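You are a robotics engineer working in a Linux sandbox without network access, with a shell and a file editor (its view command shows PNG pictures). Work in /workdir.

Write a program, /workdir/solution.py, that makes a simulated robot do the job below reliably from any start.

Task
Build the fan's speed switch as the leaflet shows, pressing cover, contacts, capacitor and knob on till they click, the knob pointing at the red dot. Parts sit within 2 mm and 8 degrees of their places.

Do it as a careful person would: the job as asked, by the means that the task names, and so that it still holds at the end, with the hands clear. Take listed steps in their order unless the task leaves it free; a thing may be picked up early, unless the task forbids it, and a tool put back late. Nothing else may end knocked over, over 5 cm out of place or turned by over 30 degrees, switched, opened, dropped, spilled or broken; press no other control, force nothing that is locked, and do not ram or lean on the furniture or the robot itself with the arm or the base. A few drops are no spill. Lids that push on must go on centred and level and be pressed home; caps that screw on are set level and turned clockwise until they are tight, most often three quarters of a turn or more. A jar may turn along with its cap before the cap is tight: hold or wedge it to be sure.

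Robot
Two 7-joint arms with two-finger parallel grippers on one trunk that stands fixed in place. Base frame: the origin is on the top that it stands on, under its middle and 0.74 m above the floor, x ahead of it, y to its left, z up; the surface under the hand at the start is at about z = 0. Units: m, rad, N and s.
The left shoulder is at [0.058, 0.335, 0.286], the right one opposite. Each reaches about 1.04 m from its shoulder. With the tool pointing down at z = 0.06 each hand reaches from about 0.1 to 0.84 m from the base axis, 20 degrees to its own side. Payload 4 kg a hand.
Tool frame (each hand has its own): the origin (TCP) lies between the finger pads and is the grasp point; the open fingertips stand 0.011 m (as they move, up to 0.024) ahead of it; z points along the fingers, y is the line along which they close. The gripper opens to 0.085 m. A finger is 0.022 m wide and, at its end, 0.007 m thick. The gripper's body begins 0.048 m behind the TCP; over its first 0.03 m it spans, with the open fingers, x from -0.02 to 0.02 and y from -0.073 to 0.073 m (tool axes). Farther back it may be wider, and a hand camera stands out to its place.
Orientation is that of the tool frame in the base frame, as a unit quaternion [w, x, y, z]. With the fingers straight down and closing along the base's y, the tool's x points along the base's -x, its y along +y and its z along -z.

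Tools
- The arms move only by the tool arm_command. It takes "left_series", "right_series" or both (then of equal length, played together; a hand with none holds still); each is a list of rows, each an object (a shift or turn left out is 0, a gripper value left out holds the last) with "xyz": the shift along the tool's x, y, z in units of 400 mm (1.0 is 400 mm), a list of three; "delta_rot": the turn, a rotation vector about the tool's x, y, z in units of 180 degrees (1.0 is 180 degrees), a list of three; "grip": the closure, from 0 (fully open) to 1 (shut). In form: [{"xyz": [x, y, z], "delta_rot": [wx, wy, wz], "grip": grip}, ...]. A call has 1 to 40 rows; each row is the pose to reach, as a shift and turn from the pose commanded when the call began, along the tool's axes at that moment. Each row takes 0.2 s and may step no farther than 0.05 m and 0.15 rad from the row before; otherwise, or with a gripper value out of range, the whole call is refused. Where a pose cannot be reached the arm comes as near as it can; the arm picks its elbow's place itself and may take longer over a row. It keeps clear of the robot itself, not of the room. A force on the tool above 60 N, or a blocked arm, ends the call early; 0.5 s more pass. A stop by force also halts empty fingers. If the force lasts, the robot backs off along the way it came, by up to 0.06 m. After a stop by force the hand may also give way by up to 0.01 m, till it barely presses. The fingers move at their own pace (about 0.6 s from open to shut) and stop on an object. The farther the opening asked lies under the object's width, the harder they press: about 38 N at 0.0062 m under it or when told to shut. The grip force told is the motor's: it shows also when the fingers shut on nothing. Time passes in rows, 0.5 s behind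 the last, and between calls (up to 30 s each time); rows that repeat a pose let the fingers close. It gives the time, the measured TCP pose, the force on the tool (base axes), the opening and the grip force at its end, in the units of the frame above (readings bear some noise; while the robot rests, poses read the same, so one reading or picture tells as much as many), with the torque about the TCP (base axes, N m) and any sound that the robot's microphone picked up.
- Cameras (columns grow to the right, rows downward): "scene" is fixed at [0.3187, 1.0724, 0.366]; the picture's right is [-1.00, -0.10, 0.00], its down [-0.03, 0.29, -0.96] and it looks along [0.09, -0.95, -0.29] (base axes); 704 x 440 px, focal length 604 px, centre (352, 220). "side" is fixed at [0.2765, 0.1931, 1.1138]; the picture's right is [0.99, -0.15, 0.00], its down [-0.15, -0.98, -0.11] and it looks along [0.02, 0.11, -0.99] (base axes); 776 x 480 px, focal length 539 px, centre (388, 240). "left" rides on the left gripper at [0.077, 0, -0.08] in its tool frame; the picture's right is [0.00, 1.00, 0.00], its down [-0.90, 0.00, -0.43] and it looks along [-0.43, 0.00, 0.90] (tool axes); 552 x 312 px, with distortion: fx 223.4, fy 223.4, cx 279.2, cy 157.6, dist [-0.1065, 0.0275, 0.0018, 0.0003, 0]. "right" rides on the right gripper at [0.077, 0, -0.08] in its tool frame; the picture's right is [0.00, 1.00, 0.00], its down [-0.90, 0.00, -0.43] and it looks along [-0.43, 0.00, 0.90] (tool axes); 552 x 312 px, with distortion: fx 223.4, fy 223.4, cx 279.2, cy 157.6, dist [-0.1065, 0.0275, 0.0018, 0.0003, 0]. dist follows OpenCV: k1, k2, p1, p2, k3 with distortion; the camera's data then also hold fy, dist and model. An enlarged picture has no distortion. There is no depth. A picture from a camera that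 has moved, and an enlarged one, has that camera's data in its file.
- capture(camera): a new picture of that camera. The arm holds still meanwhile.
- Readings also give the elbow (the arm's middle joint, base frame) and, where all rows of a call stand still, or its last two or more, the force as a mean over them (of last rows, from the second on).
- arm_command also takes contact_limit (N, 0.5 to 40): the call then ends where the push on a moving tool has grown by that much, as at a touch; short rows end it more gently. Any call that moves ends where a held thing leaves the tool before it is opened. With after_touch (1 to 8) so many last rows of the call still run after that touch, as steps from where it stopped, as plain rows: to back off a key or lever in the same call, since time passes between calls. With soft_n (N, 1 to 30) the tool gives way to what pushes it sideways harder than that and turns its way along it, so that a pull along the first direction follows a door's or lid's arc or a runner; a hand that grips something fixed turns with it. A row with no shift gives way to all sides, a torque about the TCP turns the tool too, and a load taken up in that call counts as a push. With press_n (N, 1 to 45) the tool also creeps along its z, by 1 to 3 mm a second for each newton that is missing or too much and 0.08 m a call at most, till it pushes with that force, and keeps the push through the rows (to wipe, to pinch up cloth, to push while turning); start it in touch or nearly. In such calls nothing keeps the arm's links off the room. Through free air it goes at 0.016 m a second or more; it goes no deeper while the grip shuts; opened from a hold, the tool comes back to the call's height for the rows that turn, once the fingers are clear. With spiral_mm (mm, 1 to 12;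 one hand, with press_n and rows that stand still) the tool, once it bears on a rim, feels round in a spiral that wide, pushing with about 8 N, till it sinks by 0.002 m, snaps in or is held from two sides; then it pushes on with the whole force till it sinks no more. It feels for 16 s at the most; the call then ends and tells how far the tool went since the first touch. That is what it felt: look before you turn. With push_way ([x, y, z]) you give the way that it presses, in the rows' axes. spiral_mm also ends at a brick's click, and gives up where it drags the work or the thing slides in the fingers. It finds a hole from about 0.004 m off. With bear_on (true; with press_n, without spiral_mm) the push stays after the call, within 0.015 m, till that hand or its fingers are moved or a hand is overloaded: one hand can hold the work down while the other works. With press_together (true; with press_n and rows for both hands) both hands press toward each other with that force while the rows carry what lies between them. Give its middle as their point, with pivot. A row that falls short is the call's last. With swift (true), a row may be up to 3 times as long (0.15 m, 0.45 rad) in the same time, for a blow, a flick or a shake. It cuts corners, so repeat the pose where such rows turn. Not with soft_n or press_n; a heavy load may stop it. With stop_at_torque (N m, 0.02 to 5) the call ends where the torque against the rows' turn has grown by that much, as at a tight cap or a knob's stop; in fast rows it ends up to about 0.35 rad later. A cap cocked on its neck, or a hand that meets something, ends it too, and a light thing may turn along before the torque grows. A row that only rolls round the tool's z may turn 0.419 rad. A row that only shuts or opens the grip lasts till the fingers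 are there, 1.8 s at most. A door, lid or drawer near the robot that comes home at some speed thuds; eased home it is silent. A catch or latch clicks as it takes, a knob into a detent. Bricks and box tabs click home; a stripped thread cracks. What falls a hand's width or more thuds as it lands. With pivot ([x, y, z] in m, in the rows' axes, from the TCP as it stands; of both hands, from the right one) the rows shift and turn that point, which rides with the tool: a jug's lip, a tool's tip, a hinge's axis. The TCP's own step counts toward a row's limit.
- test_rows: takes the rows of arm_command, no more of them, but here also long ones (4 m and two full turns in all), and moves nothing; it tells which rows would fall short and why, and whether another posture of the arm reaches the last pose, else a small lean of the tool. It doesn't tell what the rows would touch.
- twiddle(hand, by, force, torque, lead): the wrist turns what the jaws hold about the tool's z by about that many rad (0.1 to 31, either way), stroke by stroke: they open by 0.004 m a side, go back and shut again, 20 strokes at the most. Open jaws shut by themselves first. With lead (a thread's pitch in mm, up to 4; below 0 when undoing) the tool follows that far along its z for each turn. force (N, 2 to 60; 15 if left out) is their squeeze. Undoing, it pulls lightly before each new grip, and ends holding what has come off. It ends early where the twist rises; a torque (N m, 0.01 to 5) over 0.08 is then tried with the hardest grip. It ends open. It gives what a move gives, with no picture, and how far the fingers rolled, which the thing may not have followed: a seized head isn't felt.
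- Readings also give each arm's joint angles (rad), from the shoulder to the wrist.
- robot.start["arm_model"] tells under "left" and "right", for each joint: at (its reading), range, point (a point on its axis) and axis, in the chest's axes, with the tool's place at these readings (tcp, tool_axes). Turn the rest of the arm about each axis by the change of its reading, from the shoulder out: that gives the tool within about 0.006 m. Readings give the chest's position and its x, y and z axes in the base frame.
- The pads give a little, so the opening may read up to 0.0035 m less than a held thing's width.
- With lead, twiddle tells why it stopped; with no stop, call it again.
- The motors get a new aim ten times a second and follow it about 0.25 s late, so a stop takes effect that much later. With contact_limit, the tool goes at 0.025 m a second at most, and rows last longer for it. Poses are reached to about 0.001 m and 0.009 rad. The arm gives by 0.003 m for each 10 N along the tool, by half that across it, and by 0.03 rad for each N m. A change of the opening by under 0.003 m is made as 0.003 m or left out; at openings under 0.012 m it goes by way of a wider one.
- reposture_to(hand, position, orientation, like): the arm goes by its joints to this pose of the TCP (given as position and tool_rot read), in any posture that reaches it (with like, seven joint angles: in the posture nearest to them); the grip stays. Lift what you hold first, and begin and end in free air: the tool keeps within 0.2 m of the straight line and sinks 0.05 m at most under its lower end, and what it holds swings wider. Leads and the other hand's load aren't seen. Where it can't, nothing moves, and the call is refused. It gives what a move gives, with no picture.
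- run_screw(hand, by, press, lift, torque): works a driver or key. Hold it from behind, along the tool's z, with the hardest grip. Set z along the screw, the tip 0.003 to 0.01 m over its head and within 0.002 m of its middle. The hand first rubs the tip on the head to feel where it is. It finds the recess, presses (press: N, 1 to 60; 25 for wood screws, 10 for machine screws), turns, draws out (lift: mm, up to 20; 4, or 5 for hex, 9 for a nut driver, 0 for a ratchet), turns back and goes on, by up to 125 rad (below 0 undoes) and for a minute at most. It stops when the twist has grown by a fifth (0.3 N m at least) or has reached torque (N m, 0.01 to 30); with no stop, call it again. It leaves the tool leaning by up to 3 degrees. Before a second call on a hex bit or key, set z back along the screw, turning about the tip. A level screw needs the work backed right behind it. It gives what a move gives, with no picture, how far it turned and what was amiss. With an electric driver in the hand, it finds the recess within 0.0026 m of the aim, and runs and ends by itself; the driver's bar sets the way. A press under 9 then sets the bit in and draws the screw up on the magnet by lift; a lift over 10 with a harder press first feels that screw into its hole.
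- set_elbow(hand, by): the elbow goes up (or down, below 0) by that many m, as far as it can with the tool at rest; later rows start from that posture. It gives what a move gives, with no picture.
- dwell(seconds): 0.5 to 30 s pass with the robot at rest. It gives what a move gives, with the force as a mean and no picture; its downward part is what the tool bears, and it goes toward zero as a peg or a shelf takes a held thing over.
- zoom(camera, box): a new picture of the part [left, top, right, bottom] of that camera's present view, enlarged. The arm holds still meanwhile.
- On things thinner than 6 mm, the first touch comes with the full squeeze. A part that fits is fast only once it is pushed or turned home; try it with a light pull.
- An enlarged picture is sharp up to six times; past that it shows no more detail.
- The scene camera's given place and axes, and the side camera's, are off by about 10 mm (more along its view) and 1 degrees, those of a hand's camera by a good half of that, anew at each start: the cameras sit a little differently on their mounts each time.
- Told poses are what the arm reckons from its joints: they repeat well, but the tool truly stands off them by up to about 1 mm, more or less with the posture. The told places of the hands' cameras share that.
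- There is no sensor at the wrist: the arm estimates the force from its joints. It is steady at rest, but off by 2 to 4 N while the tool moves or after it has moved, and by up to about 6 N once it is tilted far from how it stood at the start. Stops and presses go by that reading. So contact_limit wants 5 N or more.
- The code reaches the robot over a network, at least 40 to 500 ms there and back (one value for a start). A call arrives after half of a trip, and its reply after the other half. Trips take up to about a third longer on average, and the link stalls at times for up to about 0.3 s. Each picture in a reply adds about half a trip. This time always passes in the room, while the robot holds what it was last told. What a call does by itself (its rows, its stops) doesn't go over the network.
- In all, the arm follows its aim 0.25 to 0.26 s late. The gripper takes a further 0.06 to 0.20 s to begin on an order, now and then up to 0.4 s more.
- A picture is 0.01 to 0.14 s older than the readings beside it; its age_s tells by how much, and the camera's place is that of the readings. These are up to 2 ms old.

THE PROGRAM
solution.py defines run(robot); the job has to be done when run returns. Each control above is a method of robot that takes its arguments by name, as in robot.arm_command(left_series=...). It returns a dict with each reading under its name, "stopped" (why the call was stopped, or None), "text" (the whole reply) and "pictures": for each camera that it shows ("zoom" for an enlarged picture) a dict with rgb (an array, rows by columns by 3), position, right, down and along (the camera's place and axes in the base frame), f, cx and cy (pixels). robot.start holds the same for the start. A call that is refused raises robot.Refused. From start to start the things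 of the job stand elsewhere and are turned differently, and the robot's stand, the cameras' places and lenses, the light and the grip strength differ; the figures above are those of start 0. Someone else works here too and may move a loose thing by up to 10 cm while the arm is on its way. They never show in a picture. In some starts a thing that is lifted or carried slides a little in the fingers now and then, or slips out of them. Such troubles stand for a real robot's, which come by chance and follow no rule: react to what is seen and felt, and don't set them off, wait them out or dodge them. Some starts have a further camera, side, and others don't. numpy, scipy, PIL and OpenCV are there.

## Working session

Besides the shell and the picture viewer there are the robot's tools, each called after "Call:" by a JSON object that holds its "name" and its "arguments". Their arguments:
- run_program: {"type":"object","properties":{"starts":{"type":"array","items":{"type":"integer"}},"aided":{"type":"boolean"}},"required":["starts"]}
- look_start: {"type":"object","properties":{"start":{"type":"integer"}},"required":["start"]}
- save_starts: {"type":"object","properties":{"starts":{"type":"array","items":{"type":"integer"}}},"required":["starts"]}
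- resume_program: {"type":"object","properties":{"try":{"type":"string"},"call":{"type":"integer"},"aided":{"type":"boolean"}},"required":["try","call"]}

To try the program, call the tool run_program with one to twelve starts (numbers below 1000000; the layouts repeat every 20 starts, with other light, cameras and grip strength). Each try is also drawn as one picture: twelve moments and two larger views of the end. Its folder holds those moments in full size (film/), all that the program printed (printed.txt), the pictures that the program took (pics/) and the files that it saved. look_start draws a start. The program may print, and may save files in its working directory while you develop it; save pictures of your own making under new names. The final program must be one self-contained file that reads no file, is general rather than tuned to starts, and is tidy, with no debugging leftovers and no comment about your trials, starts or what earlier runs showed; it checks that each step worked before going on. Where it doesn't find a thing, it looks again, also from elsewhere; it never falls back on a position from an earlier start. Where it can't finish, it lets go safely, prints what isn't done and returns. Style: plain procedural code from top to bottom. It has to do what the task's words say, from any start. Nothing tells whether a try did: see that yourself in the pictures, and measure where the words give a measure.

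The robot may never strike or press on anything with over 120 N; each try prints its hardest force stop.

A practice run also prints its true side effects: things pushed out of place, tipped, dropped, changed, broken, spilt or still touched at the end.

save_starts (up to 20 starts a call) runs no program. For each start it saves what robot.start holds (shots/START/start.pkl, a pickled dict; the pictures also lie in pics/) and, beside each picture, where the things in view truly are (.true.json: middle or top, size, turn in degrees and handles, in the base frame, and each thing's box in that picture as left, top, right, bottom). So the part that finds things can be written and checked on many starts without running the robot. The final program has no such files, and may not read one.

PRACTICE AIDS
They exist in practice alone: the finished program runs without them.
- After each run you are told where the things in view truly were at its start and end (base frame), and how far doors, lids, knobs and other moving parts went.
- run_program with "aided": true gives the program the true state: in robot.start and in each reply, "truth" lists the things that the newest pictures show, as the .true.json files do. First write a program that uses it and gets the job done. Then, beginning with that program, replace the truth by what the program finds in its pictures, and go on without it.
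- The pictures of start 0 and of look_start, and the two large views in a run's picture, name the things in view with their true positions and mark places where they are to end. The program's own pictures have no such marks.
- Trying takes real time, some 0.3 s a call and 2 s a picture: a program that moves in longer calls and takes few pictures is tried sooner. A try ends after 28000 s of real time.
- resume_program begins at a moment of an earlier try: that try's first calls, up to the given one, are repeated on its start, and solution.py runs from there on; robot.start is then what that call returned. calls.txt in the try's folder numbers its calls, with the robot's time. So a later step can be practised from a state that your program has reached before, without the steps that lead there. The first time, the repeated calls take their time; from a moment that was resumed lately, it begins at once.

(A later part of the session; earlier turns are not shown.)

Call:
{"name": "run_program", "arguments": {"starts": [742,743,744,745,746,747,748,749,754,757,758,759]}}

```text
start 742: the program ran to its end; ended at 579 s after 369 calls; force stops 0; side effects: none; picture: runs/069_start742/film.png
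truly, at the start (base frame, m): weighted fan foot middle [0.382, 0.209, 0.025], turned -143.0 degrees; key spring middle [0.573, 0.455, 0.011], turned -136.0 degrees; red switch key middle [0.554, 0.349, 0.017], turned -136.0 degrees; key spring middle [0.542, 0.425, 0.011], turned -136.0 degrees; white switch key middle [0.617, 0.411, 0.017], turned -136.0 degrees; key spring middle [0.51, 0.394, 0.011], turned -136.0 degrees; yellow switch key middle [0.522, 0.319, 0.017], turned -136.0 degrees; key spring middle [0.479, 0.363, 0.011], turned -136.0 degrees; blue switch key middle [0.585, 0.38, 0.017], turned -136.0 degrees; latch bar middle [0.62, 0.313, 0.012], turned -136.0 degrees; contact block middle [0.217, 0.114, 0.016], turned -137.0 degrees; contact block middle [0.177, 0.076, 0.016], turned -137.0 degrees; contact block middle [0.136, 0.037, 0.016], turned -137.0 degrees; switch cover middle [0.267, -0.02, 0.014], turned -137.0 degrees; capacitor middle [0.247, 0.065, 0.019], turned -137.0 degrees; timer knob middle [0.183, 0.005, 0.013], turned -137.0 degrees
truly, at the end (base frame, m): weighted fan foot middle [0.382, 0.209, 0.025], turned -143.0 degrees; key spring middle [0.325, 0.22, 0.031], turned -100.0 degrees; red switch key middle [0.387, 0.267, 0.05], turned -143.0 degrees; key spring middle [0.345, 0.236, 0.031], turned -98.0 degrees; white switch key middle [0.366, 0.252, 0.05], turned -143.0 degrees; key spring middle [0.366, 0.252, 0.031], turned -100.0 degrees; yellow switch key middle [0.346, 0.236, 0.05], turned -143.0 degrees; key spring middle [0.387, 0.267, 0.031], turned -100.0 degrees; blue switch key middle [0.325, 0.22, 0.05], turned -144.0 degrees; latch bar middle [0.37, 0.225, 0.032], turned -143.0 degrees; contact block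 middle [0.358, 0.176, 0.036], turned -142.0 degrees; contact block middle [0.4, 0.207, 0.036], turned -143.0 degrees; contact block middle [0.379, 0.191, 0.036], turned -144.0 degrees; switch cover middle [0.361, 0.238, 0.034], turned -143.0 degrees; capacitor middle [0.457, 0.203, 0.039], turned -143.0 degrees; timer knob middle [0.367, 0.132, 0.034], turned -143.0 degrees
The speed switch is built.

start 743: the program ran to its end; ended at 549 s after 377 calls; force stops 1, the hardest at 60 N; side effects: none; picture: runs/069_start743/film.png
truly, at the start (base frame, m): weighted fan foot middle [0.357, 0.211, 0.025], turned -137.0 degrees; key spring middle [0.586, 0.448, 0.011], turned -138.0 degrees; red switch key middle [0.562, 0.343, 0.017], turned -138.0 degrees; key spring middle [0.553, 0.418, 0.011], turned -138.0 degrees; white switch key middle [0.627, 0.402, 0.017], turned -138.0 degrees; key spring middle [0.52, 0.389, 0.011], turned -138.0 degrees; yellow switch key middle [0.529, 0.313, 0.017], turned -138.0 degrees; key spring middle [0.488, 0.359, 0.011], turned -138.0 degrees; blue switch key middle [0.595, 0.372, 0.017], turned -138.0 degrees; latch bar middle [0.627, 0.304, 0.012], turned -138.0 degrees; contact block middle [0.225, 0.1, 0.016], turned -136.0 degrees; contact block middle [0.185, 0.061, 0.016], turned -136.0 degrees; contact block middle [0.145, 0.022, 0.016], turned -136.0 degrees; switch cover middle [0.278, -0.033, 0.014], turned -136.0 degrees; capacitor middle [0.256, 0.052, 0.019], turned -136.0 degrees; timer knob middle [0.193, -0.01, 0.013], turned -136.0 degrees
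truly, at the end (base frame, m): weighted fan foot middle [0.357, 0.21, 0.025], turned -137.0 degrees; key spring middle [0.299, 0.216, 0.031], turned -99.0 degrees; red switch key middle [0.356, 0.269, 0.05], turned -137.0 degrees; key spring middle [0.336, 0.251, 0.031], turned -92.0 degrees; white switch key middle [0.336, 0.251, 0.05], turned -136.0 degrees; key spring middle [0.317, 0.234, 0.031], turned -95.0 degrees; yellow switch key middle [0.318, 0.233, 0.05], turned -137.0 degrees; key spring middle [0.355, 0.27, 0.031], turned -93.0 degrees; blue switch key middle [0.299, 0.216, 0.05], turned -137.0 degrees; latch bar middle [0.344, 0.225, 0.032], turned -136.0 degrees; contact block middle [0.337, 0.175, 0.036], turned -136.0 degrees; contact block middle [0.375, 0.211, 0.036], turned -137.0 degrees; contact block middle [0.356, 0.193, 0.036], turned -136.0 degrees; switch cover middle [0.332, 0.237, 0.034], turned -136.0 degrees; capacitor middle [0.432, 0.213, 0.039], turned -137.0 degrees; timer knob middle [0.351, 0.133, 0.034], turned -136.0 degrees
Trying again: the fingers met something on their way down to the cover.
The speed switch is built.

start 744: the program ran to its end; ended at 653 s after 385 calls; force stops 0; side effects: none; picture: runs/069_start744/film.png
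truly, at the start (base frame, m): weighted fan foot middle [0.214, -0.085, 0.025], turned -84.0 degrees; key spring middle [0.153, 0.223, 0.011], turned -86.0 degrees; red switch key middle [0.221, 0.139, 0.017], turned -86.0 degrees; key spring middle [0.156, 0.179, 0.011], turned -86.0 degrees; white switch key middle [0.215, 0.227, 0.017], turned -86.0 degrees; key spring middle [0.159, 0.135, 0.011], turned -86.0 degrees; yellow switch key middle [0.224, 0.096, 0.017], turned -86.0 degrees; key spring middle [0.162, 0.091, 0.011], turned -86.0 degrees; blue switch key middle [0.218, 0.183, 0.017], turned -86.0 degrees; latch bar middle [0.291, 0.166, 0.012], turned -86.0 degrees; contact block middle [0.173, -0.262, 0.016], turned -91.0 degrees; contact block middle [0.172, -0.318, 0.016], turned -91.0 degrees; contact block middle [0.172, -0.374, 0.016], turned -91.0 degrees; switch cover middle [0.304, -0.32, 0.014], turned -91.0 degrees; capacitor middle [0.229, -0.275, 0.019], turned -91.0 degrees; timer knob middle [0.228, -0.363, 0.013], turned -91.0 degrees
truly, at the end (base frame, m): weighted fan foot middle [0.214, -0.085, 0.025], turned -84.0 degrees; key spring middle [0.169, -0.076, 0.031], turned -23.0 degrees; red switch key middle [0.167, -0.051, 0.05], turned -84.0 degrees; key spring middle [0.172, -0.102, 0.031], turned -51.0 degrees; white switch key middle [0.17, -0.076, 0.05], turned -84.0 degrees; key spring middle [0.167, -0.05, 0.031], turned -82.0 degrees; yellow switch key middle [0.172, -0.102, 0.05], turned -84.0 degrees; key spring middle [0.175, -0.128, 0.031], turned -82.0 degrees; blue switch key middle [0.175, -0.128, 0.05], turned -84.0 degrees; latch bar middle [0.195, -0.087, 0.032], turned -84.0 degrees; contact block middle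 [0.23, -0.122, 0.036], turned -85.0 degrees; contact block middle [0.228, -0.096, 0.036], turned -84.0 degrees; contact block middle [0.225, -0.071, 0.036], turned -85.0 degrees; switch cover middle [0.179, -0.088, 0.034], turned -84.0 degrees; capacitor middle [0.258, -0.024, 0.039], turned -84.0 degrees; timer knob middle [0.272, -0.137, 0.034], turned -84.0 degrees
The speed switch is built.

start 745: the program ran to its end; ended at 497 s after 349 calls; force stops 0; side effects: none; picture: runs/069_start745/film.png
truly, at the start (base frame, m): weighted fan foot middle [0.393, 0.215, 0.025], turned -133.0 degrees; key spring middle [0.558, 0.462, 0.011], turned -135.0 degrees; red switch key middle [0.54, 0.356, 0.017], turned -135.0 degrees; key spring middle [0.527, 0.431, 0.011], turned -135.0 degrees; white switch key middle [0.602, 0.418, 0.017], turned -135.0 degrees; key spring middle [0.496, 0.4, 0.011], turned -135.0 degrees; yellow switch key middle [0.508, 0.325, 0.017], turned -135.0 degrees; key spring middle [0.465, 0.368, 0.011], turned -135.0 degrees; blue switch key middle [0.571, 0.387, 0.017], turned -135.0 degrees; latch bar middle [0.606, 0.32, 0.012], turned -135.0 degrees; contact block middle [0.229, 0.109, 0.016], turned -135.0 degrees; contact block middle [0.19, 0.07, 0.016], turned -135.0 degrees; contact block middle [0.151, 0.03, 0.016], turned -135.0 degrees; switch cover middle [0.284, -0.023, 0.014], turned -135.0 degrees; capacitor middle [0.261, 0.062, 0.019], turned -135.0 degrees; timer knob middle [0.199, -0.001, 0.013], turned -135.0 degrees
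truly, at the end (base frame, m): weighted fan foot middle [0.393, 0.215, 0.025], turned -133.0 degrees; key spring middle [0.353, 0.235, 0.031], turned -86.0 degrees; red switch key middle [0.387, 0.273, 0.05], turned -133.0 degrees; key spring middle [0.335, 0.216, 0.031], turned -88.0 degrees; white switch key middle [0.37, 0.254, 0.05], turned -134.0 degrees; key spring middle [0.37, 0.255, 0.031], turned -87.0 degrees; yellow switch key middle [0.352, 0.235, 0.05], turned -133.0 degrees; key spring middle [0.387, 0.273, 0.031], turned -87.0 degrees; blue switch key middle [0.334, 0.217, 0.05], turned -133.0 degrees; latch bar middle [0.379, 0.228, 0.032], turned -133.0 degrees; contact block middle [0.411, 0.216, 0.036], turned -134.0 degrees; contact block middle [0.375, 0.178, 0.036], turned -133.0 degrees; contact block middle [0.393, 0.197, 0.036], turned -134.0 degrees; switch cover middle [0.367, 0.239, 0.034], turned -133.0 degrees; capacitor middle [0.468, 0.221, 0.039], turned -134.0 degrees; timer knob middle [0.391, 0.137, 0.034], turned -133.0 degrees
The speed switch is built.

start 746: the program ran to its end; ended at 616 s after 354 calls; force stops 0; side effects: none; picture: runs/069_start746/film.png
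truly, at the start (base frame, m): weighted fan foot middle [0.401, 0.2, 0.025], turned -140.0 degrees; key spring middle [0.551, 0.469, 0.011], turned -132.0 degrees; red switch key middle [0.538, 0.363, 0.017], turned -132.0 degrees; key spring middle [0.521, 0.437, 0.011], turned -132.0 degrees; white switch key middle [0.597, 0.428, 0.017], turned -132.0 degrees; key spring middle [0.492, 0.404, 0.011], turned -132.0 degrees; yellow switch key middle [0.508, 0.33, 0.017], turned -132.0 degrees; key spring middle [0.462, 0.372, 0.011], turned -132.0 degrees; blue switch key middle [0.567, 0.395, 0.017], turned -132.0 degrees; latch bar middle [0.606, 0.33, 0.012], turned -132.0 degrees; contact block middle [0.205, 0.147, 0.016], turned -133.0 degrees; contact block middle [0.167, 0.106, 0.016], turned -133.0 degrees; contact block middle [0.128, 0.065, 0.016], turned -133.0 degrees; switch cover middle [0.263, 0.016, 0.014], turned -133.0 degrees; capacitor middle [0.238, 0.1, 0.019], turned -133.0 degrees; timer knob middle [0.178, 0.035, 0.013], turned -133.0 degrees
truly, at the end (base frame, m): weighted fan foot middle [0.401, 0.2, 0.025], turned -140.0 degrees; key spring middle [0.403, 0.259, 0.031], turned -120.0 degrees; red switch key middle [0.403, 0.259, 0.05], turned -140.0 degrees; key spring middle [0.363, 0.226, 0.031], turned -94.0 degrees; white switch key middle [0.383, 0.242, 0.05], turned -140.0 degrees; key spring middle [0.383, 0.243, 0.031], turned -94.0 degrees; yellow switch key middle [0.363, 0.226, 0.05], turned -140.0 degrees; key spring middle [0.344, 0.209, 0.031], turned -93.0 degrees; blue switch key middle [0.343, 0.209, 0.05], turned -140.0 degrees; latch bar middle [0.389, 0.215, 0.032], turned -140.0 degrees; contact block middle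 [0.379, 0.166, 0.036], turned -141.0 degrees; contact block middle [0.399, 0.183, 0.036], turned -141.0 degrees; contact block middle [0.419, 0.2, 0.036], turned -140.0 degrees; switch cover middle [0.378, 0.228, 0.034], turned -140.0 degrees; capacitor middle [0.476, 0.198, 0.038], turned -140.0 degrees; timer knob middle [0.391, 0.123, 0.034], turned -139.0 degrees
The speed switch is built.

start 747: the program ran to its end; ended at 603 s after 379 calls; force stops 0; side effects: none; picture: runs/069_start747/film.png
truly, at the start (base frame, m): weighted fan foot middle [0.398, 0.205, 0.025], turned -130.0 degrees; key spring middle [0.552, 0.48, 0.011], turned -137.0 degrees; red switch key middle [0.53, 0.374, 0.017], turned -137.0 degrees; key spring middle [0.519, 0.449, 0.011], turned -137.0 degrees; white switch key middle [0.594, 0.434, 0.017], turned -137.0 degrees; key spring middle [0.487, 0.419, 0.011], turned -137.0 degrees; yellow switch key middle [0.498, 0.344, 0.017], turned -137.0 degrees; key spring middle [0.455, 0.389, 0.011], turned -137.0 degrees; blue switch key middle [0.562, 0.404, 0.017], turned -137.0 degrees; latch bar middle [0.595, 0.337, 0.012], turned -137.0 degrees; contact block middle [0.195, 0.136, 0.016], turned -130.0 degrees; contact block middle [0.159, 0.094, 0.016], turned -130.0 degrees; contact block middle [0.123, 0.051, 0.016], turned -130.0 degrees; switch cover middle [0.26, 0.008, 0.014], turned -130.0 degrees; capacitor middle [0.23, 0.091, 0.019], turned -130.0 degrees; timer knob middle [0.173, 0.024, 0.013], turned -130.0 degrees
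truly, at the end (base frame, m): weighted fan foot middle [0.398, 0.205, 0.025], turned -130.0 degrees; key spring middle [0.373, 0.243, 0.031], turned -116.0 degrees; red switch key middle [0.389, 0.263, 0.05], turned -130.0 degrees; key spring middle [0.339, 0.203, 0.031], turned -71.0 degrees; white switch key middle [0.372, 0.243, 0.05], turned -130.0 degrees; key spring middle [0.389, 0.264, 0.031], turned -91.0 degrees; yellow switch key middle [0.356, 0.223, 0.05], turned -130.0 degrees; key spring middle [0.356, 0.223, 0.031], turned -86.0 degrees; blue switch key middle [0.339, 0.203, 0.05], turned -130.0 degrees; latch bar middle [0.383, 0.218, 0.032], turned -130.0 degrees; contact block middle [0.399, 0.187, 0.036], turned -132.0 degrees; contact block middle [0.382, 0.167, 0.036], turned -130.0 degrees; contact block middle [0.415, 0.207, 0.036], turned -130.0 degrees; switch cover middle [0.37, 0.228, 0.034], turned -129.0 degrees; capacitor middle [0.472, 0.216, 0.038], turned -130.0 degrees; timer knob middle [0.401, 0.127, 0.034], turned -129.0 degrees
Trying again: the spring is not where it was.
The speed switch is built.

start 748: the program ran to its end; ended at 556 s after 360 calls; force stops 0; side effects: none; picture: runs/069_start748/film.png
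truly, at the start (base frame, m): weighted fan foot middle [0.379, 0.209, 0.025], turned -148.0 degrees; key spring middle [0.548, 0.474, 0.011], turned -136.0 degrees; red switch key middle [0.528, 0.368, 0.017], turned -136.0 degrees; key spring middle [0.516, 0.444, 0.011], turned -136.0 degrees; white switch key middle [0.591, 0.43, 0.017], turned -136.0 degrees; key spring middle [0.485, 0.413, 0.011], turned -136.0 degrees; yellow switch key middle [0.496, 0.338, 0.017], turned -136.0 degrees; key spring middle [0.453, 0.382, 0.011], turned -136.0 degrees; blue switch key middle [0.559, 0.399, 0.017], turned -136.0 degrees; latch bar middle [0.594, 0.332, 0.012], turned -136.0 degrees; contact block middle [0.206, 0.122, 0.016], turned -135.0 degrees; contact block middle [0.167, 0.082, 0.016], turned -135.0 degrees; contact block middle [0.127, 0.043, 0.016], turned -135.0 degrees; switch cover middle [0.26, -0.01, 0.014], turned -135.0 degrees; capacitor middle [0.237, 0.074, 0.019], turned -135.0 degrees; timer knob middle [0.176, 0.012, 0.013], turned -135.0 degrees
truly, at the end (base frame, m): weighted fan foot middle [0.379, 0.21, 0.025], turned -148.0 degrees; key spring middle [0.346, 0.24, 0.031], turned -130.0 degrees; red switch key middle [0.389, 0.268, 0.05], turned -148.0 degrees; key spring middle [0.39, 0.268, 0.031], turned -107.0 degrees; white switch key middle [0.367, 0.254, 0.05], turned -148.0 degrees; key spring middle [0.367, 0.254, 0.031], turned -109.0 degrees; yellow switch key middle [0.345, 0.24, 0.05], turned -148.0 degrees; key spring middle [0.323, 0.227, 0.031], turned -106.0 degrees; blue switch key middle [0.323, 0.227, 0.05], turned -149.0 degrees; latch bar middle [0.369, 0.226, 0.032], turned -148.0 degrees; contact block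 middle [0.397, 0.206, 0.036], turned -149.0 degrees; contact block middle [0.353, 0.179, 0.036], turned -148.0 degrees; contact block middle [0.375, 0.192, 0.036], turned -149.0 degrees; switch cover middle [0.36, 0.24, 0.034], turned -148.0 degrees; capacitor middle [0.453, 0.197, 0.039], turned -148.0 degrees; timer knob middle [0.358, 0.135, 0.034], turned -148.0 degrees
The speed switch is built.

start 749: the program ran to its end; ended at 591 s after 355 calls; force stops 0; side effects: none; picture: runs/069_start749/film.png
truly, at the start (base frame, m): weighted fan foot middle [0.374, 0.223, 0.025], turned -126.0 degrees; key spring middle [0.567, 0.462, 0.011], turned -135.0 degrees; red switch key middle [0.548, 0.356, 0.017], turned -135.0 degrees; key spring middle [0.535, 0.431, 0.011], turned -135.0 degrees; white switch key middle [0.61, 0.417, 0.017], turned -135.0 degrees; key spring middle [0.504, 0.4, 0.011], turned -135.0 degrees; yellow switch key middle [0.516, 0.325, 0.017], turned -135.0 degrees; key spring middle [0.473, 0.369, 0.011], turned -135.0 degrees; blue switch key middle [0.579, 0.386, 0.017], turned -135.0 degrees; latch bar middle [0.614, 0.32, 0.012], turned -135.0 degrees; contact block middle [0.213, 0.125, 0.016], turned -139.0 degrees; contact block middle [0.171, 0.088, 0.016], turned -139.0 degrees; contact block middle [0.129, 0.052, 0.016], turned -139.0 degrees; switch cover middle [0.258, -0.011, 0.014], turned -139.0 degrees; capacitor middle [0.241, 0.075, 0.019], turned -139.0 degrees; timer knob middle [0.175, 0.017, 0.013], turned -139.0 degrees
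truly, at the end (base frame, m): weighted fan foot middle [0.374, 0.223, 0.025], turned -126.0 degrees; key spring middle [0.316, 0.217, 0.031], turned -82.0 degrees; red switch key middle [0.361, 0.28, 0.05], turned -126.0 degrees; key spring middle [0.331, 0.238, 0.031], turned -85.0 degrees; white switch key middle [0.346, 0.259, 0.05], turned -126.0 degrees; key spring middle [0.346, 0.259, 0.031], turned -79.0 degrees; yellow switch key middle [0.33, 0.238, 0.05], turned -126.0 degrees; key spring middle [0.36, 0.28, 0.031], turned -82.0 degrees; blue switch key middle [0.315, 0.217, 0.05], turned -126.0 degrees; latch bar middle [0.358, 0.234, 0.032], turned -126.0 degrees; contact block middle [0.391, 0.226, 0.036], turned -126.0 degrees; contact block middle [0.361, 0.184, 0.036], turned -126.0 degrees; contact block middle [0.376, 0.205, 0.036], turned -126.0 degrees; switch cover middle [0.345, 0.244, 0.034], turned -126.0 degrees; capacitor middle [0.447, 0.239, 0.039], turned -126.0 degrees; timer knob middle [0.382, 0.145, 0.034], turned -126.0 degrees
The speed switch is built.

start 754: the program ran to its end; ended at 582 s after 383 calls; force stops 0; side effects: none; picture: runs/069_start754/film.png
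truly, at the start (base frame, m): weighted fan foot middle [0.187, 0.129, 0.025], turned -89.0 degrees; key spring middle [0.192, 0.43, 0.011], turned -92.0 degrees; red switch key middle [0.251, 0.34, 0.017], turned -92.0 degrees; key spring middle [0.19, 0.386, 0.011], turned -92.0 degrees; white switch key middle [0.253, 0.428, 0.017], turned -92.0 degrees; key spring middle [0.189, 0.342, 0.011], turned -92.0 degrees; yellow switch key middle [0.25, 0.296, 0.017], turned -92.0 degrees; key spring middle [0.188, 0.298, 0.011], turned -92.0 degrees; blue switch key middle [0.252, 0.384, 0.017], turned -92.0 degrees; latch bar middle [0.324, 0.36, 0.012], turned -92.0 degrees; contact block middle [0.161, -0.069, 0.016], turned -94.0 degrees; contact block middle [0.157, -0.125, 0.016], turned -94.0 degrees; contact block middle [0.153, -0.181, 0.016], turned -94.0 degrees; switch cover middle [0.289, -0.134, 0.014], turned -94.0 degrees; capacitor middle [0.216, -0.085, 0.019], turned -94.0 degrees; timer knob middle [0.21, -0.173, 0.013], turned -94.0 degrees
truly, at the end (base frame, m): weighted fan foot middle [0.187, 0.129, 0.025], turned -89.0 degrees; key spring middle [0.144, 0.115, 0.031], turned -90.0 degrees; red switch key middle [0.143, 0.167, 0.05], turned -89.0 degrees; key spring middle [0.144, 0.09, 0.031], turned -88.0 degrees; white switch key middle [0.143, 0.141, 0.05], turned -89.0 degrees; key spring middle [0.143, 0.141, 0.031], turned -87.0 degrees; yellow switch key middle [0.144, 0.115, 0.05], turned -89.0 degrees; key spring middle [0.142, 0.168, 0.031], turned -26.0 degrees; blue switch key middle [0.144, 0.089, 0.05], turned -89.0 degrees; latch bar middle [0.168, 0.129, 0.032], turned -89.0 degrees; contact block middle [0.2, 0.09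, 0.036], turned -89.0 degrees; contact block middle [0.199, 0.142, 0.036], turned -89.0 degrees; contact block middle [0.2, 0.116, 0.036], turned -89.0 degrees; switch cover middle [0.151, 0.128, 0.034], turned -89.0 degrees; capacitor middle [0.236, 0.186, 0.039], turned -89.0 degrees; timer knob middle [0.241, 0.072, 0.034], turned -90.0 degrees
Trying again: the fingers met something on their way down to the cover.
The speed switch is built.

start 757: the program ran to its end; ended at 505 s after 367 calls; force stops 0; side effects: none; picture: runs/069_start757/film.png
truly, at the start (base frame, m): weighted fan foot middle [0.232, -0.101, 0.025], turned -87.0 degrees; key spring middle [0.156, 0.215, 0.011], turned -88.0 degrees; red switch key middle [0.221, 0.129, 0.017], turned -88.0 degrees; key spring middle [0.157, 0.171, 0.011], turned -88.0 degrees; white switch key middle [0.218, 0.217, 0.017], turned -88.0 degrees; key spring middle [0.159, 0.127, 0.011], turned -88.0 degrees; yellow switch key middle [0.222, 0.085, 0.017], turned -88.0 degrees; key spring middle [0.161, 0.083, 0.011], turned -88.0 degrees; blue switch key middle [0.219, 0.173, 0.017], turned -88.0 degrees; latch bar middle [0.292, 0.154, 0.012], turned -88.0 degrees; contact block middle [0.168, -0.269, 0.016], turned -90.0 degrees; contact block middle [0.168, -0.325, 0.016], turned -90.0 degrees; contact block middle [0.168, -0.381, 0.016], turned -90.0 degrees; switch cover middle [0.3, -0.325, 0.014], turned -90.0 degrees; capacitor middle [0.224, -0.281, 0.019], turned -90.0 degrees; timer knob middle [0.224, -0.369, 0.013], turned -90.0 degrees
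truly, at the end (base frame, m): weighted fan foot middle [0.232, -0.101, 0.025], turned -87.0 degrees; key spring middle [0.189, -0.116, 0.031], turned -51.0 degrees; red switch key middle [0.187, -0.064, 0.05], turned -87.0 degrees; key spring middle [0.19, -0.142, 0.031], turned -58.0 degrees; white switch key middle [0.188, -0.09, 0.05], turned -87.0 degrees; key spring middle [0.188, -0.09, 0.031], turned -84.0 degrees; yellow switch key middle [0.189, -0.116, 0.05], turned -87.0 degrees; key spring middle [0.187, -0.064, 0.031], turned -84.0 degrees; blue switch key middle [0.19, -0.142, 0.05], turned -87.0 degrees; latch bar middle [0.213, -0.102, 0.032], turned -87.0 degrees; contact block middle [0.246, -0.139, 0.036], turned -87.0 degrees; contact block middle [0.244, -0.087, 0.036], turned -88.0 degrees; contact block middle [0.245, -0.113, 0.036], turned -86.0 degrees; switch cover middle [0.196, -0.103, 0.034], turned -87.0 degrees; capacitor middle [0.279, -0.042, 0.039], turned -87.0 degrees; timer knob middle [0.287, -0.156, 0.034], turned -88.0 degrees
The speed switch is built.

start 758: the program ran to its end; ended at 539 s after 364 calls; force stops 0; side effects: none; picture: runs/069_start758/film.png
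truly, at the start (base frame, m): weighted fan foot middle [0.368, -0.184, 0.025], turned -56.0 degrees; key spring middle [0.127, 0.005, 0.011], turned -44.0 degrees; red switch key middle [0.234, -0.011, 0.017], turned -44.0 degrees; key spring middle [0.159, -0.026, 0.011], turned -44.0 degrees; white switch key middle [0.17, 0.05, 0.017], turned -44.0 degrees; key spring middle [0.191, -0.056, 0.011], turned -44.0 degrees; yellow switch key middle [0.266, -0.041, 0.017], turned -44.0 degrees; key spring middle [0.223, -0.086, 0.011], turned -44.0 degrees; blue switch key middle [0.202, 0.019, 0.017], turned -44.0 degrees; latch bar middle [0.267, 0.056, 0.012], turned -44.0 degrees; contact block middle [0.447, -0.357, 0.016], turned -46.0 degrees; contact block middle [0.486, -0.397, 0.016], turned -46.0 degrees; contact block middle [0.525, -0.437, 0.016], turned -46.0 degrees; switch cover middle [0.581, -0.305, 0.014], turned -46.0 degrees; capacitor middle [0.496, -0.326, 0.019], turned -46.0 degrees; timer knob middle [0.557, -0.39, 0.013], turned -46.0 degrees
truly, at the end (base frame, m): weighted fan foot middle [0.368, -0.184, 0.025], turned -56.0 degrees; red switch key middle [0.309, -0.177, 0.05], turned -56.0 degrees; white switch key middle [0.324, -0.198, 0.05], turned -56.0 degrees; key spring middle [0.338, -0.22, 0.031], turned -159.0 degrees; yellow switch key middle [0.339, -0.22, 0.05], turned -55.0 degrees; blue switch key middle [0.353, -0.241, 0.05], turned -55.0 degrees; latch bar middle [0.351, -0.195, 0.032], turned -56.0 degrees; contact block middle [0.4, -0.21, 0.036], turned -56.0 degrees; contact block middle [0.37, -0.167, 0.036], turned -56.0 degrees; contact block middle [0.385, -0.188, 0.036], turned -55.0 degrees; switch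 cover middle [0.338, -0.204, 0.034], turned -56.0 degrees; capacitor middle [0.377, -0.11, 0.039], turned -56.0 degrees; timer knob middle [0.443, -0.203, 0.034], turned -55.0 degrees; switch leaflet middle [0.58, 0.014, 0.133], turned -44.0 degrees; contact tray middle [0.538, -0.347, 0.006], turned -46.0 degrees; key tray middle [0.225, 0.011, 0.006], turned -44.0 degrees
The speed switch is built.

start 759: the program ran to its end; ended at 536 s after 383 calls; force stops 0; side effects: none; picture: runs/069_start759/film.png
truly, at the start (base frame, m): weighted fan foot middle [0.188, 0.124, 0.025], turned -99.0 degrees; red switch key middle [0.247, 0.341, 0.017], turned -90.0 degrees; white switch key middle [0.247, 0.429, 0.017], turned -90.0 degrees; yellow switch key middle [0.247, 0.297, 0.017], turned -90.0 degrees; blue switch key middle [0.247, 0.385, 0.017], turned -90.0 degrees; latch bar middle [0.319, 0.363, 0.012], turned -90.0 degrees; contact block middle [0.167, -0.068, 0.016], turned -88.0 degrees; contact block middle [0.169, -0.124, 0.016], turned -88.0 degrees; contact block middle [0.171, -0.18, 0.016], turned -88.0 degrees; switch cover middle [0.301, -0.119, 0.014], turned -88.0 degrees; capacitor middle [0.223, -0.078, 0.019], turned -88.0 degrees; timer knob middle [0.226, -0.166, 0.013], turned -88.0 degrees; switch leaflet middle [0.526, 0.094, 0.133], turned -86.0 degrees; contact tray middle [0.241, -0.122, 0.006], turned -88.0 degrees; key tray middle [0.257, 0.363, 0.006], turned -90.0 degrees
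truly, at the end (base frame, m): weighted fan foot middle [0.188, 0.124, 0.025], turned -99.0 degrees; key spring middle [0.138, 0.092, 0.031], turned -101.0 degrees; red switch key middle [0.15, 0.169, 0.05], turned -98.0 degrees; key spring middle [0.142, 0.118, 0.031], turned -98.0 degrees; white switch key middle [0.146, 0.144, 0.05], turned -99.0 degrees; key spring middle [0.15, 0.168, 0.031], turned -69.0 degrees; yellow switch key middle [0.142, 0.118, 0.05], turned -99.0 degrees; key spring middle [0.146, 0.144, 0.031], turned -73.0 degrees; blue switch key middle [0.138, 0.092, 0.05], turned -99.0 degrees; latch bar middle [0.168, 0.126, 0.032], turned -99.0 degrees; contact block middle [0.193, 0.083, 0.036], turned -99.0 degrees; contact block middle [0.201, 0.135, 0.036], turned -100.0 degrees; contact block middle [0.197, 0.109, 0.036], turned -100.0 degrees; switch cover middle [0.152, 0.129, 0.034], turned -99.0 degrees; capacitor middle [0.246, 0.171, 0.039], turned -99.0 degrees; timer knob middle [0.23, 0.058, 0.034], turned -98.0 degrees
The speed switch is built.
```

```bash
cd /workdir; grep -c "leant\|blocked" runs/069_*/trace.txt; for s in 743 754; do echo == $s; grep -n "TROUBLE" runs/069_start$s/trace.txt; n=$(grep -n "TROUBLE" runs/069_start$s/trace.txt | head -1 | cut -d: -f1); sed -n "$((n-10)),$((n+16))p" runs/069_start$s/trace.txt | cut -c1-330; done
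```

```text
runs/069_start742/trace.txt:0
runs/069_start743/trace.txt:0
runs/069_start744/trace.txt:0
runs/069_start745/trace.txt:0
runs/069_start746/trace.txt:0
runs/069_start747/trace.txt:0
runs/069_start748/trace.txt:0
runs/069_start749/trace.txt:0
runs/069_start754/trace.txt:0
runs/069_start757/trace.txt:0
runs/069_start758/trace.txt:0
runs/069_start759/trace.txt:0
== 743
246:!!! TROUBLE pick_up the fingers met something on their way down to the cover
  sits True
===== 9 cover t 275.6 call 193
    send l go_over 8 gap 0.0850  to [252.6  20.1 170. ] err [-0.7 -0.2 -0.1] F [-1.1, -0.6, 0.0] op 0.0851 el [0.151 0.234 0.685] 0.03 q7 -1.337  t 279.0
  mosaic#71 [222.6  20.1   3.5]
  parts [('cover', [278.6, -33.0, 3.5], -135, 0.93), ('contact', [185.2, 60.9, 3.5], 44, 0.8), ('contact', [145.6, 21.5, 3.5], 44, 0.74), ('capacitor', [256.1, 52.0, 3.5], 45, 0.64), ('knob', [194.3, -9.8, 3.5], -134, 0.64), ('contact', [226.3, 99.6, 3.5], 44, 0.61)] 14.7s
  odd truth []
  choose pick_up left cost 0.9 gap 69 lean [ 0. -0.] rolls [1.81 1.09] 6.7s
    send l pick_up 6 gap 0.0690  to [278.6 -33.  100. ] err [ 0.3 -0.  -0.3] F [-0.8, -1.3, -0.1] op 0.0692 el [0.181 0.15  0.646] 0.01 q7 -1.834  t 289.0
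  locate#72 sight_part cover q 0.94 d [ 0.3  0.7  0.1 -0.  -0.   1.9] 0.2s
    send l pick_up 17  {'contact_limit': 10} to [278.8 -33.7  32.8] err [ 2.  -2.5  6. ] F [-0.8, -0.5, 3.0] op 0.0697 el [0.204 0.115 0.617] 0.01 q7 -1.862 ["stopped in row 17 (left hand): the force on the tool changed by as much as was asked; the commanded pose now lies on the row's line, as far along as the tool got"] t 293.6
!!! TROUBLE pick_up the fingers met something on their way down to the cover
    send l lift_clear 8   to [278.8 -33.7 100. ] err [ 1.4 -2.  -0.5] F [-0.8, 0.2, -0.1] op 0.0692 el [0.182 0.152 0.647] 0.01 q7 -1.848  t 295.8
    send l go_over 6 gap 0.0850  to [308.6 -33.  170. ] err [ 0.1 -0.1  0. ] F [-1.0, -1.3, -1.0] op 0.0851 el [0.176 0.184 0.663] 0.01 q7 -1.758  t 298.6
  mosaic#73 [278.6 -33.    3.5]
  parts [('cover', [308.1, -26.2, 3.7], -136, 0.88), ('contact', [184.7, 60.6, 3.5], 44, 0.79), ('knob', [194.1, -10.5, 3.5], -134, 0.63), ('capacitor', [255.6, 51.8, 3.5], 45, 0.58)] 9.7s
  odd truth []
  choose pick_up left cost 4.3 gap 69 lean [-0.  0.] rolls [-1.41 -2.05] 9.2s
    send l pick_up 14 gap 0.0690  to [308.4 -29.5 133.6] err [-0.4  0.4 -0.6] F [-0.4, -2.0, -0.1] op 0.0692 el [0.242 0.203 0.643] 0.08 q7 -0.403  t 312.7
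   set_elbow 0.09999999999999998 [0.752, 0.532, -0.309, 1.792, 0.211, 0.85, -0.295] [0.2179, 0.189, 0.6501] None 314.0
    send l pick_up 13 gap 0.0690  to [308.1 -26.2 100. ] err [ 0.2 -0.3  0.4] F [-1.6, -1.9, -0.8] op 0.0692 el [0.29  0.209 0.617] 0.12 q7 0.902  t 317.2
   set_elbow 0.09999999999999998 [0.939, 0.56, -0.03, 1.845, 0.024, 0.738, 1.388] [0.1969, 0.1531, 0.6419] None 319.3
  locate#74 sight_part cover q 0.89 d [ 0.2  0.2  0.   0.  -0.  -1.6] 0.3s
    send l pick_up 17  {'contact_limit': 10} to [308.2 -26.5  33. ] err [ 0.1 -0.2  0.3] F [-0.8, -1.2, -0.4] op 0.0692 el [0.225 0.118 0.61 ] 0.01 q7 1.382  t 323.7
  locate#75 sight_part cover q 0.91 d [-0.6 -0.1  0.1  0.   0.   0.1] 0.6s
    send l pick_up 2 gap 0.0000  to [308.2 -26.5  33. ] err [ 0.1 -0.1  0.1] F [-0.7, -1.3, -0.3] op 0.0568 el [0.225 0.118 0.61 ] 0.01 q7 1.382  t 326.1
    send l hover 8   to [314.2  39.2 104.7] err [-0.4  0.2  0.1] F [-1.1, -1.6, -0.4] op 0.0568 el [0.197 0.197 0.661] 0.02 q7 1.536  t 328.3
    send l hover 7   to [332.3 236.5 104.7] err [ 0.8 -0.1  0.3] F [-0.3, -2.4, -0.8] op 0.0568 el [0.187 0.296 0.686] 0.01 q7 2.012  t 330.3
== 754
260:!!! TROUBLE pick_up the fingers met something on their way down to the cover
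  sits True
===== 9 cover t 314.4 call 209
    send r go_over 10 gap 0.0850  to [ 228.7 -102.   170. ] err [ 0.1 -0.   0.1] F [-1.7, -1.1, -2.8] op 0.0851 el [ 0.108 -0.289  0.702] 0.01 q7 0.632  t 318.6
  mosaic#76 [ 228.7 -132.     3.5]
  parts [('cover', [288.5, -133.4, 3.4], -94, 0.89), ('contact', [156.6, -125.2, 3.5], 86, 0.83), ('contact', [152.9, -181.1, 3.5], 86, 0.82), ('contact', [160.1, -69.2, 3.5], 86, 0.81), ('capacitor', [215.6, -84.7, 3.5], 86, 0.78), ('knob', [209.9, -172.0, 3.5], -93, 0.72)] 12.7s
  odd truth []
  choose pick_up right cost 3.8 gap 69 lean [ 0. -0.] rolls [0.79 0.22] 4.2s
    send r pick_up 4 gap 0.0690  to [ 288.5 -133.4  100. ] err [0.2 0.1 0.2] F [-1.2, -0.8, -1.4] op 0.0693 el [ 0.179 -0.249  0.681] 0.02 q7 0.75  t 326.1
  locate#77 sight_part cover q 0.96 d [ 0.4 -0.1  0.2 -0.  -0.   1.1] 0.3s
    send r pick_up 17  {'contact_limit': 10} to [ 288.4 -133.8   32.8] err [0.3 0.4 6.8] F [-1.0, -2.6, 1.6] op 0.0693 el [ 0.231 -0.205  0.65 ] 0.02 q7 0.723 ["stopped in row 17 (right hand): the force on the tool changed by as much as was asked; the commanded pose now lies on the row's line, as far along as the tool got"] t 33
!!! TROUBLE pick_up the fingers met something on their way down to the cover
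    send r lift_clear 8   to [ 288.4 -133.8  100. ] err [0.8 0.2 0.1] F [-2.7, 0.6, -0.7] op 0.0693 el [ 0.18  -0.25   0.681] 0.02 q7 0.74  t 332.9
    send r go_over 4 gap 0.0850  to [ 288.5 -103.4  170. ] err [-0.7  0.1 -0.4] F [0.8, -1.0, -0.5] op 0.0851 el [ 0.14  -0.276  0.696] 0.02 q7 0.768  t 334.9
  mosaic#78 [ 288.5 -133.4    3.4]
  parts [('cover', [263.6, -150.5, 3.5], -94, 0.95), ('knob', [209.9, -172.0, 3.5], -92, 0.73)] 6.1s
  odd truth []
    send r park 11   to [ 308.7 -435.1  200. ] err [-0.2  0.3  0.7] F [-0.5, 1.1, 2.5] op 0.0851 el [ 0.083 -0.337  0.706] 0.00 q7 0.845  t 344.8
  choose pick_up left cost 6.6 gap 69 lean [ 0.11 -0.01] rolls [-0.45 -0.36] 8.5s
    send l pick_up 10 gap 0.0690  to [341.6 424.7 160.1] err [-0.3 -0.5 -0.5] F [-1.5, 0.9, -0.7] op 0.0693 el [0.126 0.385 0.698] 0.03 q7 0.944  t 347.9
    send l pick_up 10 gap 0.0690  to [345.5 154.8 128.5] err [0.4 0.4 0.5] F [0.8, 0.2, -1.1] op 0.0693 el [0.23  0.311 0.67 ] 0.08 q7 0.379  t 350.6
   set_elbow 0.09999999999999998 [0.251, 0.398, -0.454, 2.084, 0.333, 0.766, 0.466] [0.2169, 0.2959, 0.6753] None 351.9
    send l pick_up 10 gap 0.0690  to [ 263.9 -146.6  100. ] err [ 0.1  0.2 -2.1] F [1.6, -1.9, -1.7] op 0.0693 el [0.244 0.084 0.573] 0.08 q7 0.14  t 354.7
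   set_elbow 0.09999999999999998 [1.016, 0.801, -0.326, 1.408, 0.318, 1.087, 0.216] [0.2229, 0.0771, 0.5799] None 355.9
  locate#79 sight_part cover q 0.91 d [-0.2  0.3  0.1 -0.   0.  -4.6] 0.5s
    send l pick_up 16  {'contact_limit': 10} to [ 264.2 -146.4   33.4] err [ 0.1 -0.5 -0.2] F [2.6, -0.5, 0.2] op 0.0693 el [0.236 0.052 0.548] 0.06 q7 0.202  t 360.3
  locate#80 sight_part cover q 0.92 d [-0.   0.  -0.  -0.  -0.2  2. ] 0.4s
    send l pick_up 2 gap 0.0000  to [ 264.2 -146.4   33.4] err [ 0.4 -0.5  0.6] F [2.3, -1.9, 0.9] op 0.0568 el [0.237 0.054 0.55 ] 0.06 q7 0.204  t 362.3
```

```bash
cd /workdir; grep -n "60 N\|above\|too high\|overload" runs/069_start743/trace.txt | cut -c1-420; n=$(grep -n "60 N\|above" runs/069_start743/trace.txt | head -1 | cut -d: -f1); sed -n "$((n-12)),$((n+6))p" runs/069_start743/trace.txt | cut -c1-330
```

```text
403:    send l press_home 5  {'press_n': 35} to [427.9 213.5  65. ] err [ 3.6 -0.4 12.2] F [-0.9, -1.6, 0.2] op 0.0 el [0.25  0.224 0.646] 0.04 q7 -0.773 ['heard: snap', 'stops so far: 1, the hardest at 60 N', 'stopped in row 3 (left hand): the force on the tool passed its limit at 60 N (the readings are from after the stop); the commanded pose is now the measured one'] t 501.1
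404:    send l lift_clear 4   to [431.5 213.1 100. ] err [0.9 0.7 0.2] F [-0.4, -1.0, -0.4] op 0.0 el [0.233 0.229 0.656] 0.05 q7 -0.799 ['stops so far: 1, the hardest at 60 N'] t 502.6
407:    send l pick_up 8 gap 0.0430  to [311.5 100.1 100.1] err [-1.  -0.7 -0.7] F [-0.2, -1.1, 0.5] op 0.0431 el [0.177 0.211 0.672] 0.01 q7 -0.552 ['stops so far: 1, the hardest at 60 N'] t 505.9
408:    send l pick_up 8 gap 0.0430  to [194.1 -10.5 100. ] err [-0.7 -0.5 -0.2] F [-0.4, -0.2, -0.7] op 0.0431 el [0.152 0.169 0.664] 0.03 q7 -0.295 ['stops so far: 1, the hardest at 60 N'] t 508.2
411:    send l pick_up 17  {'contact_limit': 10} to [193.9 -10.5  32.1] err [ 0.3 -0.1 -0.7] F [-0.7, -1.7, 0.6] op 0.0431 el [0.173 0.114 0.629] 0.03 q7 -0.309 ['stops so far: 1, the hardest at 60 N'] t 512.5
414:    send l pick_up 2 gap 0.0000  to [193.9 -10.5  32.1] err [-0.   0.1 -0.3] F [0.0, -2.1, 0.2] op 0.0308 el [0.176 0.115 0.629] 0.03 q7 -0.3 ['stops so far: 1, the hardest at 60 N'] t 514.1
415:    send l hover 13   to [352.1 132.2 103.2] err [ 0.5 -0.2 -0. ] F [-1.3, -0.6, 0.4] op 0.0308 el [0.221 0.259 0.668] 0.03 q7 0.339 ['stops so far: 1, the hardest at 60 N'] t 517.5
417:    send l hover 10  {'contact_limit': 10} to [351.8 132.5  69.8] err [ 0.5 -0.  -0.5] F [-0.2, -1.7, 0.8] op 0.0308 el [0.246 0.243 0.653] 0.03 q7 0.321 ['stops so far: 1, the hardest at 60 N'] t 520.6
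422:    send l set_in 11  {'contact_limit': 10} to [352.1 132.5  51.8] err [ 0.2 -0.6  1.9] F [-1.9, -1.2, 6.6] op 0.0308 el [0.257 0.234 0.645] 0.03 q7 0.309 ['stops so far: 1, the hardest at 60 N'] t 524.3
425:    send l let_go 2 gap 0.0368  to [352.1 132.5  51.8] err [ 0.1 -0.6  2. ] F [-1.7, -1.9, 0.2] op 0.0367 el [0.257 0.234 0.645] 0.03 q7 0.309 ['stops so far: 1, the hardest at 60 N'] t 526.0
426:    send l lift_clear 6   to [352.1 132.5 100. ] err [-0.2 -0.2 -0.4] F [-0.7, -1.8, -1.3] op 0.0367 el [0.224 0.258 0.667] 0.03 q7 0.34 ['stops so far: 1, the hardest at 60 N'] t 527.8
435:    send l press_home 6 gap 0.0000  to [351.5 133.1 100. ] err [ 0.4 -0.1 -0.9] F [0.2, -0.7, 0.1] op 0.0 el [0.219 0.251 0.667] 0.02 q7 0.141 ['stops so far: 1, the hardest at 60 N'] t 531.3
437:    send l press_home 15  {'contact_limit': 7} to [351.5 133.   58.9] err [ 0.4  0.2 10.3] F [-0.6, -1.0, 2.3] op 0.0 el [0.239 0.235 0.654] 0.02 q7 0.112 ['stops so far: 1, the hardest at 60 N', "stopped in row 13 (left hand): the force on the tool changed by as much as was asked; the commanded pose now lies on the row's line, as far along as the tool got"] t 534.9
438:    send l press_home 5  {'press_n': 16} to [351.5 133.   69.2] err [ 0.4  0.5 -0.7] F [-0.1, -1.3, 15.2] op 0.0 el [0.239 0.235 0.655] 0.02 q7 0.11 ['stops so far: 1, the hardest at 60 N'] t 536.5
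439:    send l press_home 5  {'press_n': 24} to [350.6 134.5  61.8] err [ 1.3 -1.   5.4] F [-0.5, -0.2, 24.1] op 0.0 el [0.239 0.234 0.654] 0.02 q7 0.106 ['heard: snap', 'stops so far: 1, the hardest at 60 N'] t 538.1
440:    send l lift_clear 6   to [349.8 135.1 100. ] err [ 0.2 -0.3  0.9] F [-0.5, -1.8, -1.0] op 0.0 el [0.215 0.252 0.669] 0.02 q7 0.126 ['stops so far: 1, the hardest at 60 N'] t 540.0
441:    send l go_over 3 gap 0.0850  to [358.3 179.9 150. ] err [ 0.2 -0.6  0.2] F [-1.8, -1.5, 0.5] op 0.0848 el [0.176 0.292 0.689] 0.02 q7 0.274 ['stops so far: 1, the hardest at 60 N'] t 541.8
474:    send l withdraw 4   to [358.4 179.6 200. ] err [-0.2 -0.6  0.1] F [-0.8, -0.8, 0.4] op 0.0848 el [0.142 0.306 0.698] 0.02 q7 0.293 ['stops so far: 1, the hardest at 60 N'] t 548.7
    send l let_go 2 gap 0.0259  to [433.  212.9  66.5] err [-0.1 -0.2  0. ] F [-1.0, -1.2, -0.3] op 0.0255 el [0.261 0.219 0.638] 0.05 q7 -0.763  t 488.9
    send l lift_clear 5   to [433.  212.9 100. ] err [0.3 0.  1. ] F [-0.5, -0.1, -0.5] op 0.0255 el [0.236 0.227 0.654] 0.05 q7 -0.799  t 490.5
  locate#111 sits_right capacitor q 0.81 d [-0.  -0.   5.5 -4.4  1.9 -2.5] 0.2s
  locate#112 sits_right capacitor q 0.84 d [-1.8 -0.2  7.5 -5.6 26.3 -0.9] 0.3s
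  sits True
  choose press_home left cost 0.3 gap 0 lean [0. 0.] rolls [1.07] 0.6s
    send l press_home 2 gap 0.0000  to [432.9 212.7 100. ] err [ 0.1 -0.7 -0.7] F [-0.2, -0.1, 0.2] op 0.0 el [0.237 0.226 0.653] 0.05 q7 -0.801  t 492.3
  locate#113 sight_foot FITTINGS q 0.86 d [-0.  -0.  -0.  -0.  -0.   1.3] 0.3s
    send l press_home 12  {'contact_limit': 7} to [432.9 212.8  69. ] err [-0.1 -0.3 14. ] F [-0.3, -1.6, 1.2] op 0.0 el [0.247 0.222 0.647] 0.05 q7 -0.789 ["stopped in row 9 (left hand): the force on the tool changed by as much as was asked; the commanded pose now lies on the row's line, as far along as the tool got"] t 495.2
    send l press_home 5  {'press_n': 16} to [432.9 212.8  83. ] err [-0.5 -0.  -0.5] F [-1.0, -0.4, 17.1] op 0.0 el [0.247 0.223 0.647] 0.05 q7 -0.785  t 496.8
    send l press_home 5  {'press_n': 24} to [430.3 213.1  74.6] err [ 1.8 -0.3  6.4] F [-0.8, 0.5, 25.4] op 0.0 el [0.248 0.223 0.647] 0.05 q7 -0.784  t 498.4
    send l press_home 5  {'press_n': 30} to [429.  213.3  69.2] err [ 2.9 -0.5 11.1] F [-1.5, 0.8, 33.0] op 0.0 el [0.248 0.223 0.647] 0.05 q7 -0.782  t 500.0
    send l press_home 5  {'press_n': 35} to [427.9 213.5  65. ] err [ 3.6 -0.4 12.2] F [-0.9, -1.6, 0.2] op 0.0 el [0.25  0.224 0.646] 0.04 q7 -0.773 ['heard: snap', 'stops so far: 1, the hardest at 60 N', 'stopped in row 3 (left hand): the force on the tool passed its limit at 60 N (the readings are from after the stop); the co
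    send l lift_clear 4   to [431.5 213.1 100. ] err [0.9 0.7 0.2] F [-0.4, -1.0, -0.4] op 0.0 el [0.233 0.229 0.656] 0.05 q7 -0.799 ['stops so far: 1, the hardest at 60 N'] t 502.6
===== 14 knob t 502.6 call 338
  choose pick_up left cost 0.2 gap 43 lean [0. 0.] rolls [ 0.17 -0.47] 1.8s
    send l pick_up 8 gap 0.0430  to [311.5 100.1 100.1] err [-1.  -0.7 -0.7] F [-0.2, -1.1, 0.5] op 0.0431 el [0.177 0.211 0.672] 0.01 q7 -0.552 ['stops so far: 1, the hardest at 60 N'] t 505.9
    send l pick_up 8 gap 0.0430  to [194.1 -10.5 100. ] err [-0.7 -0.5 -0.2] F [-0.4, -0.2, -0.7] op 0.0431 el [0.152 0.169 0.664] 0.03 q7 -0.295 ['stops so far: 1, the hardest at 60 N'] t 508.2
  locate#114 sight_part knob q 0.72 d [  0.1  -0.1  -0.1   0.    0.  -33.5] 0.1s
```

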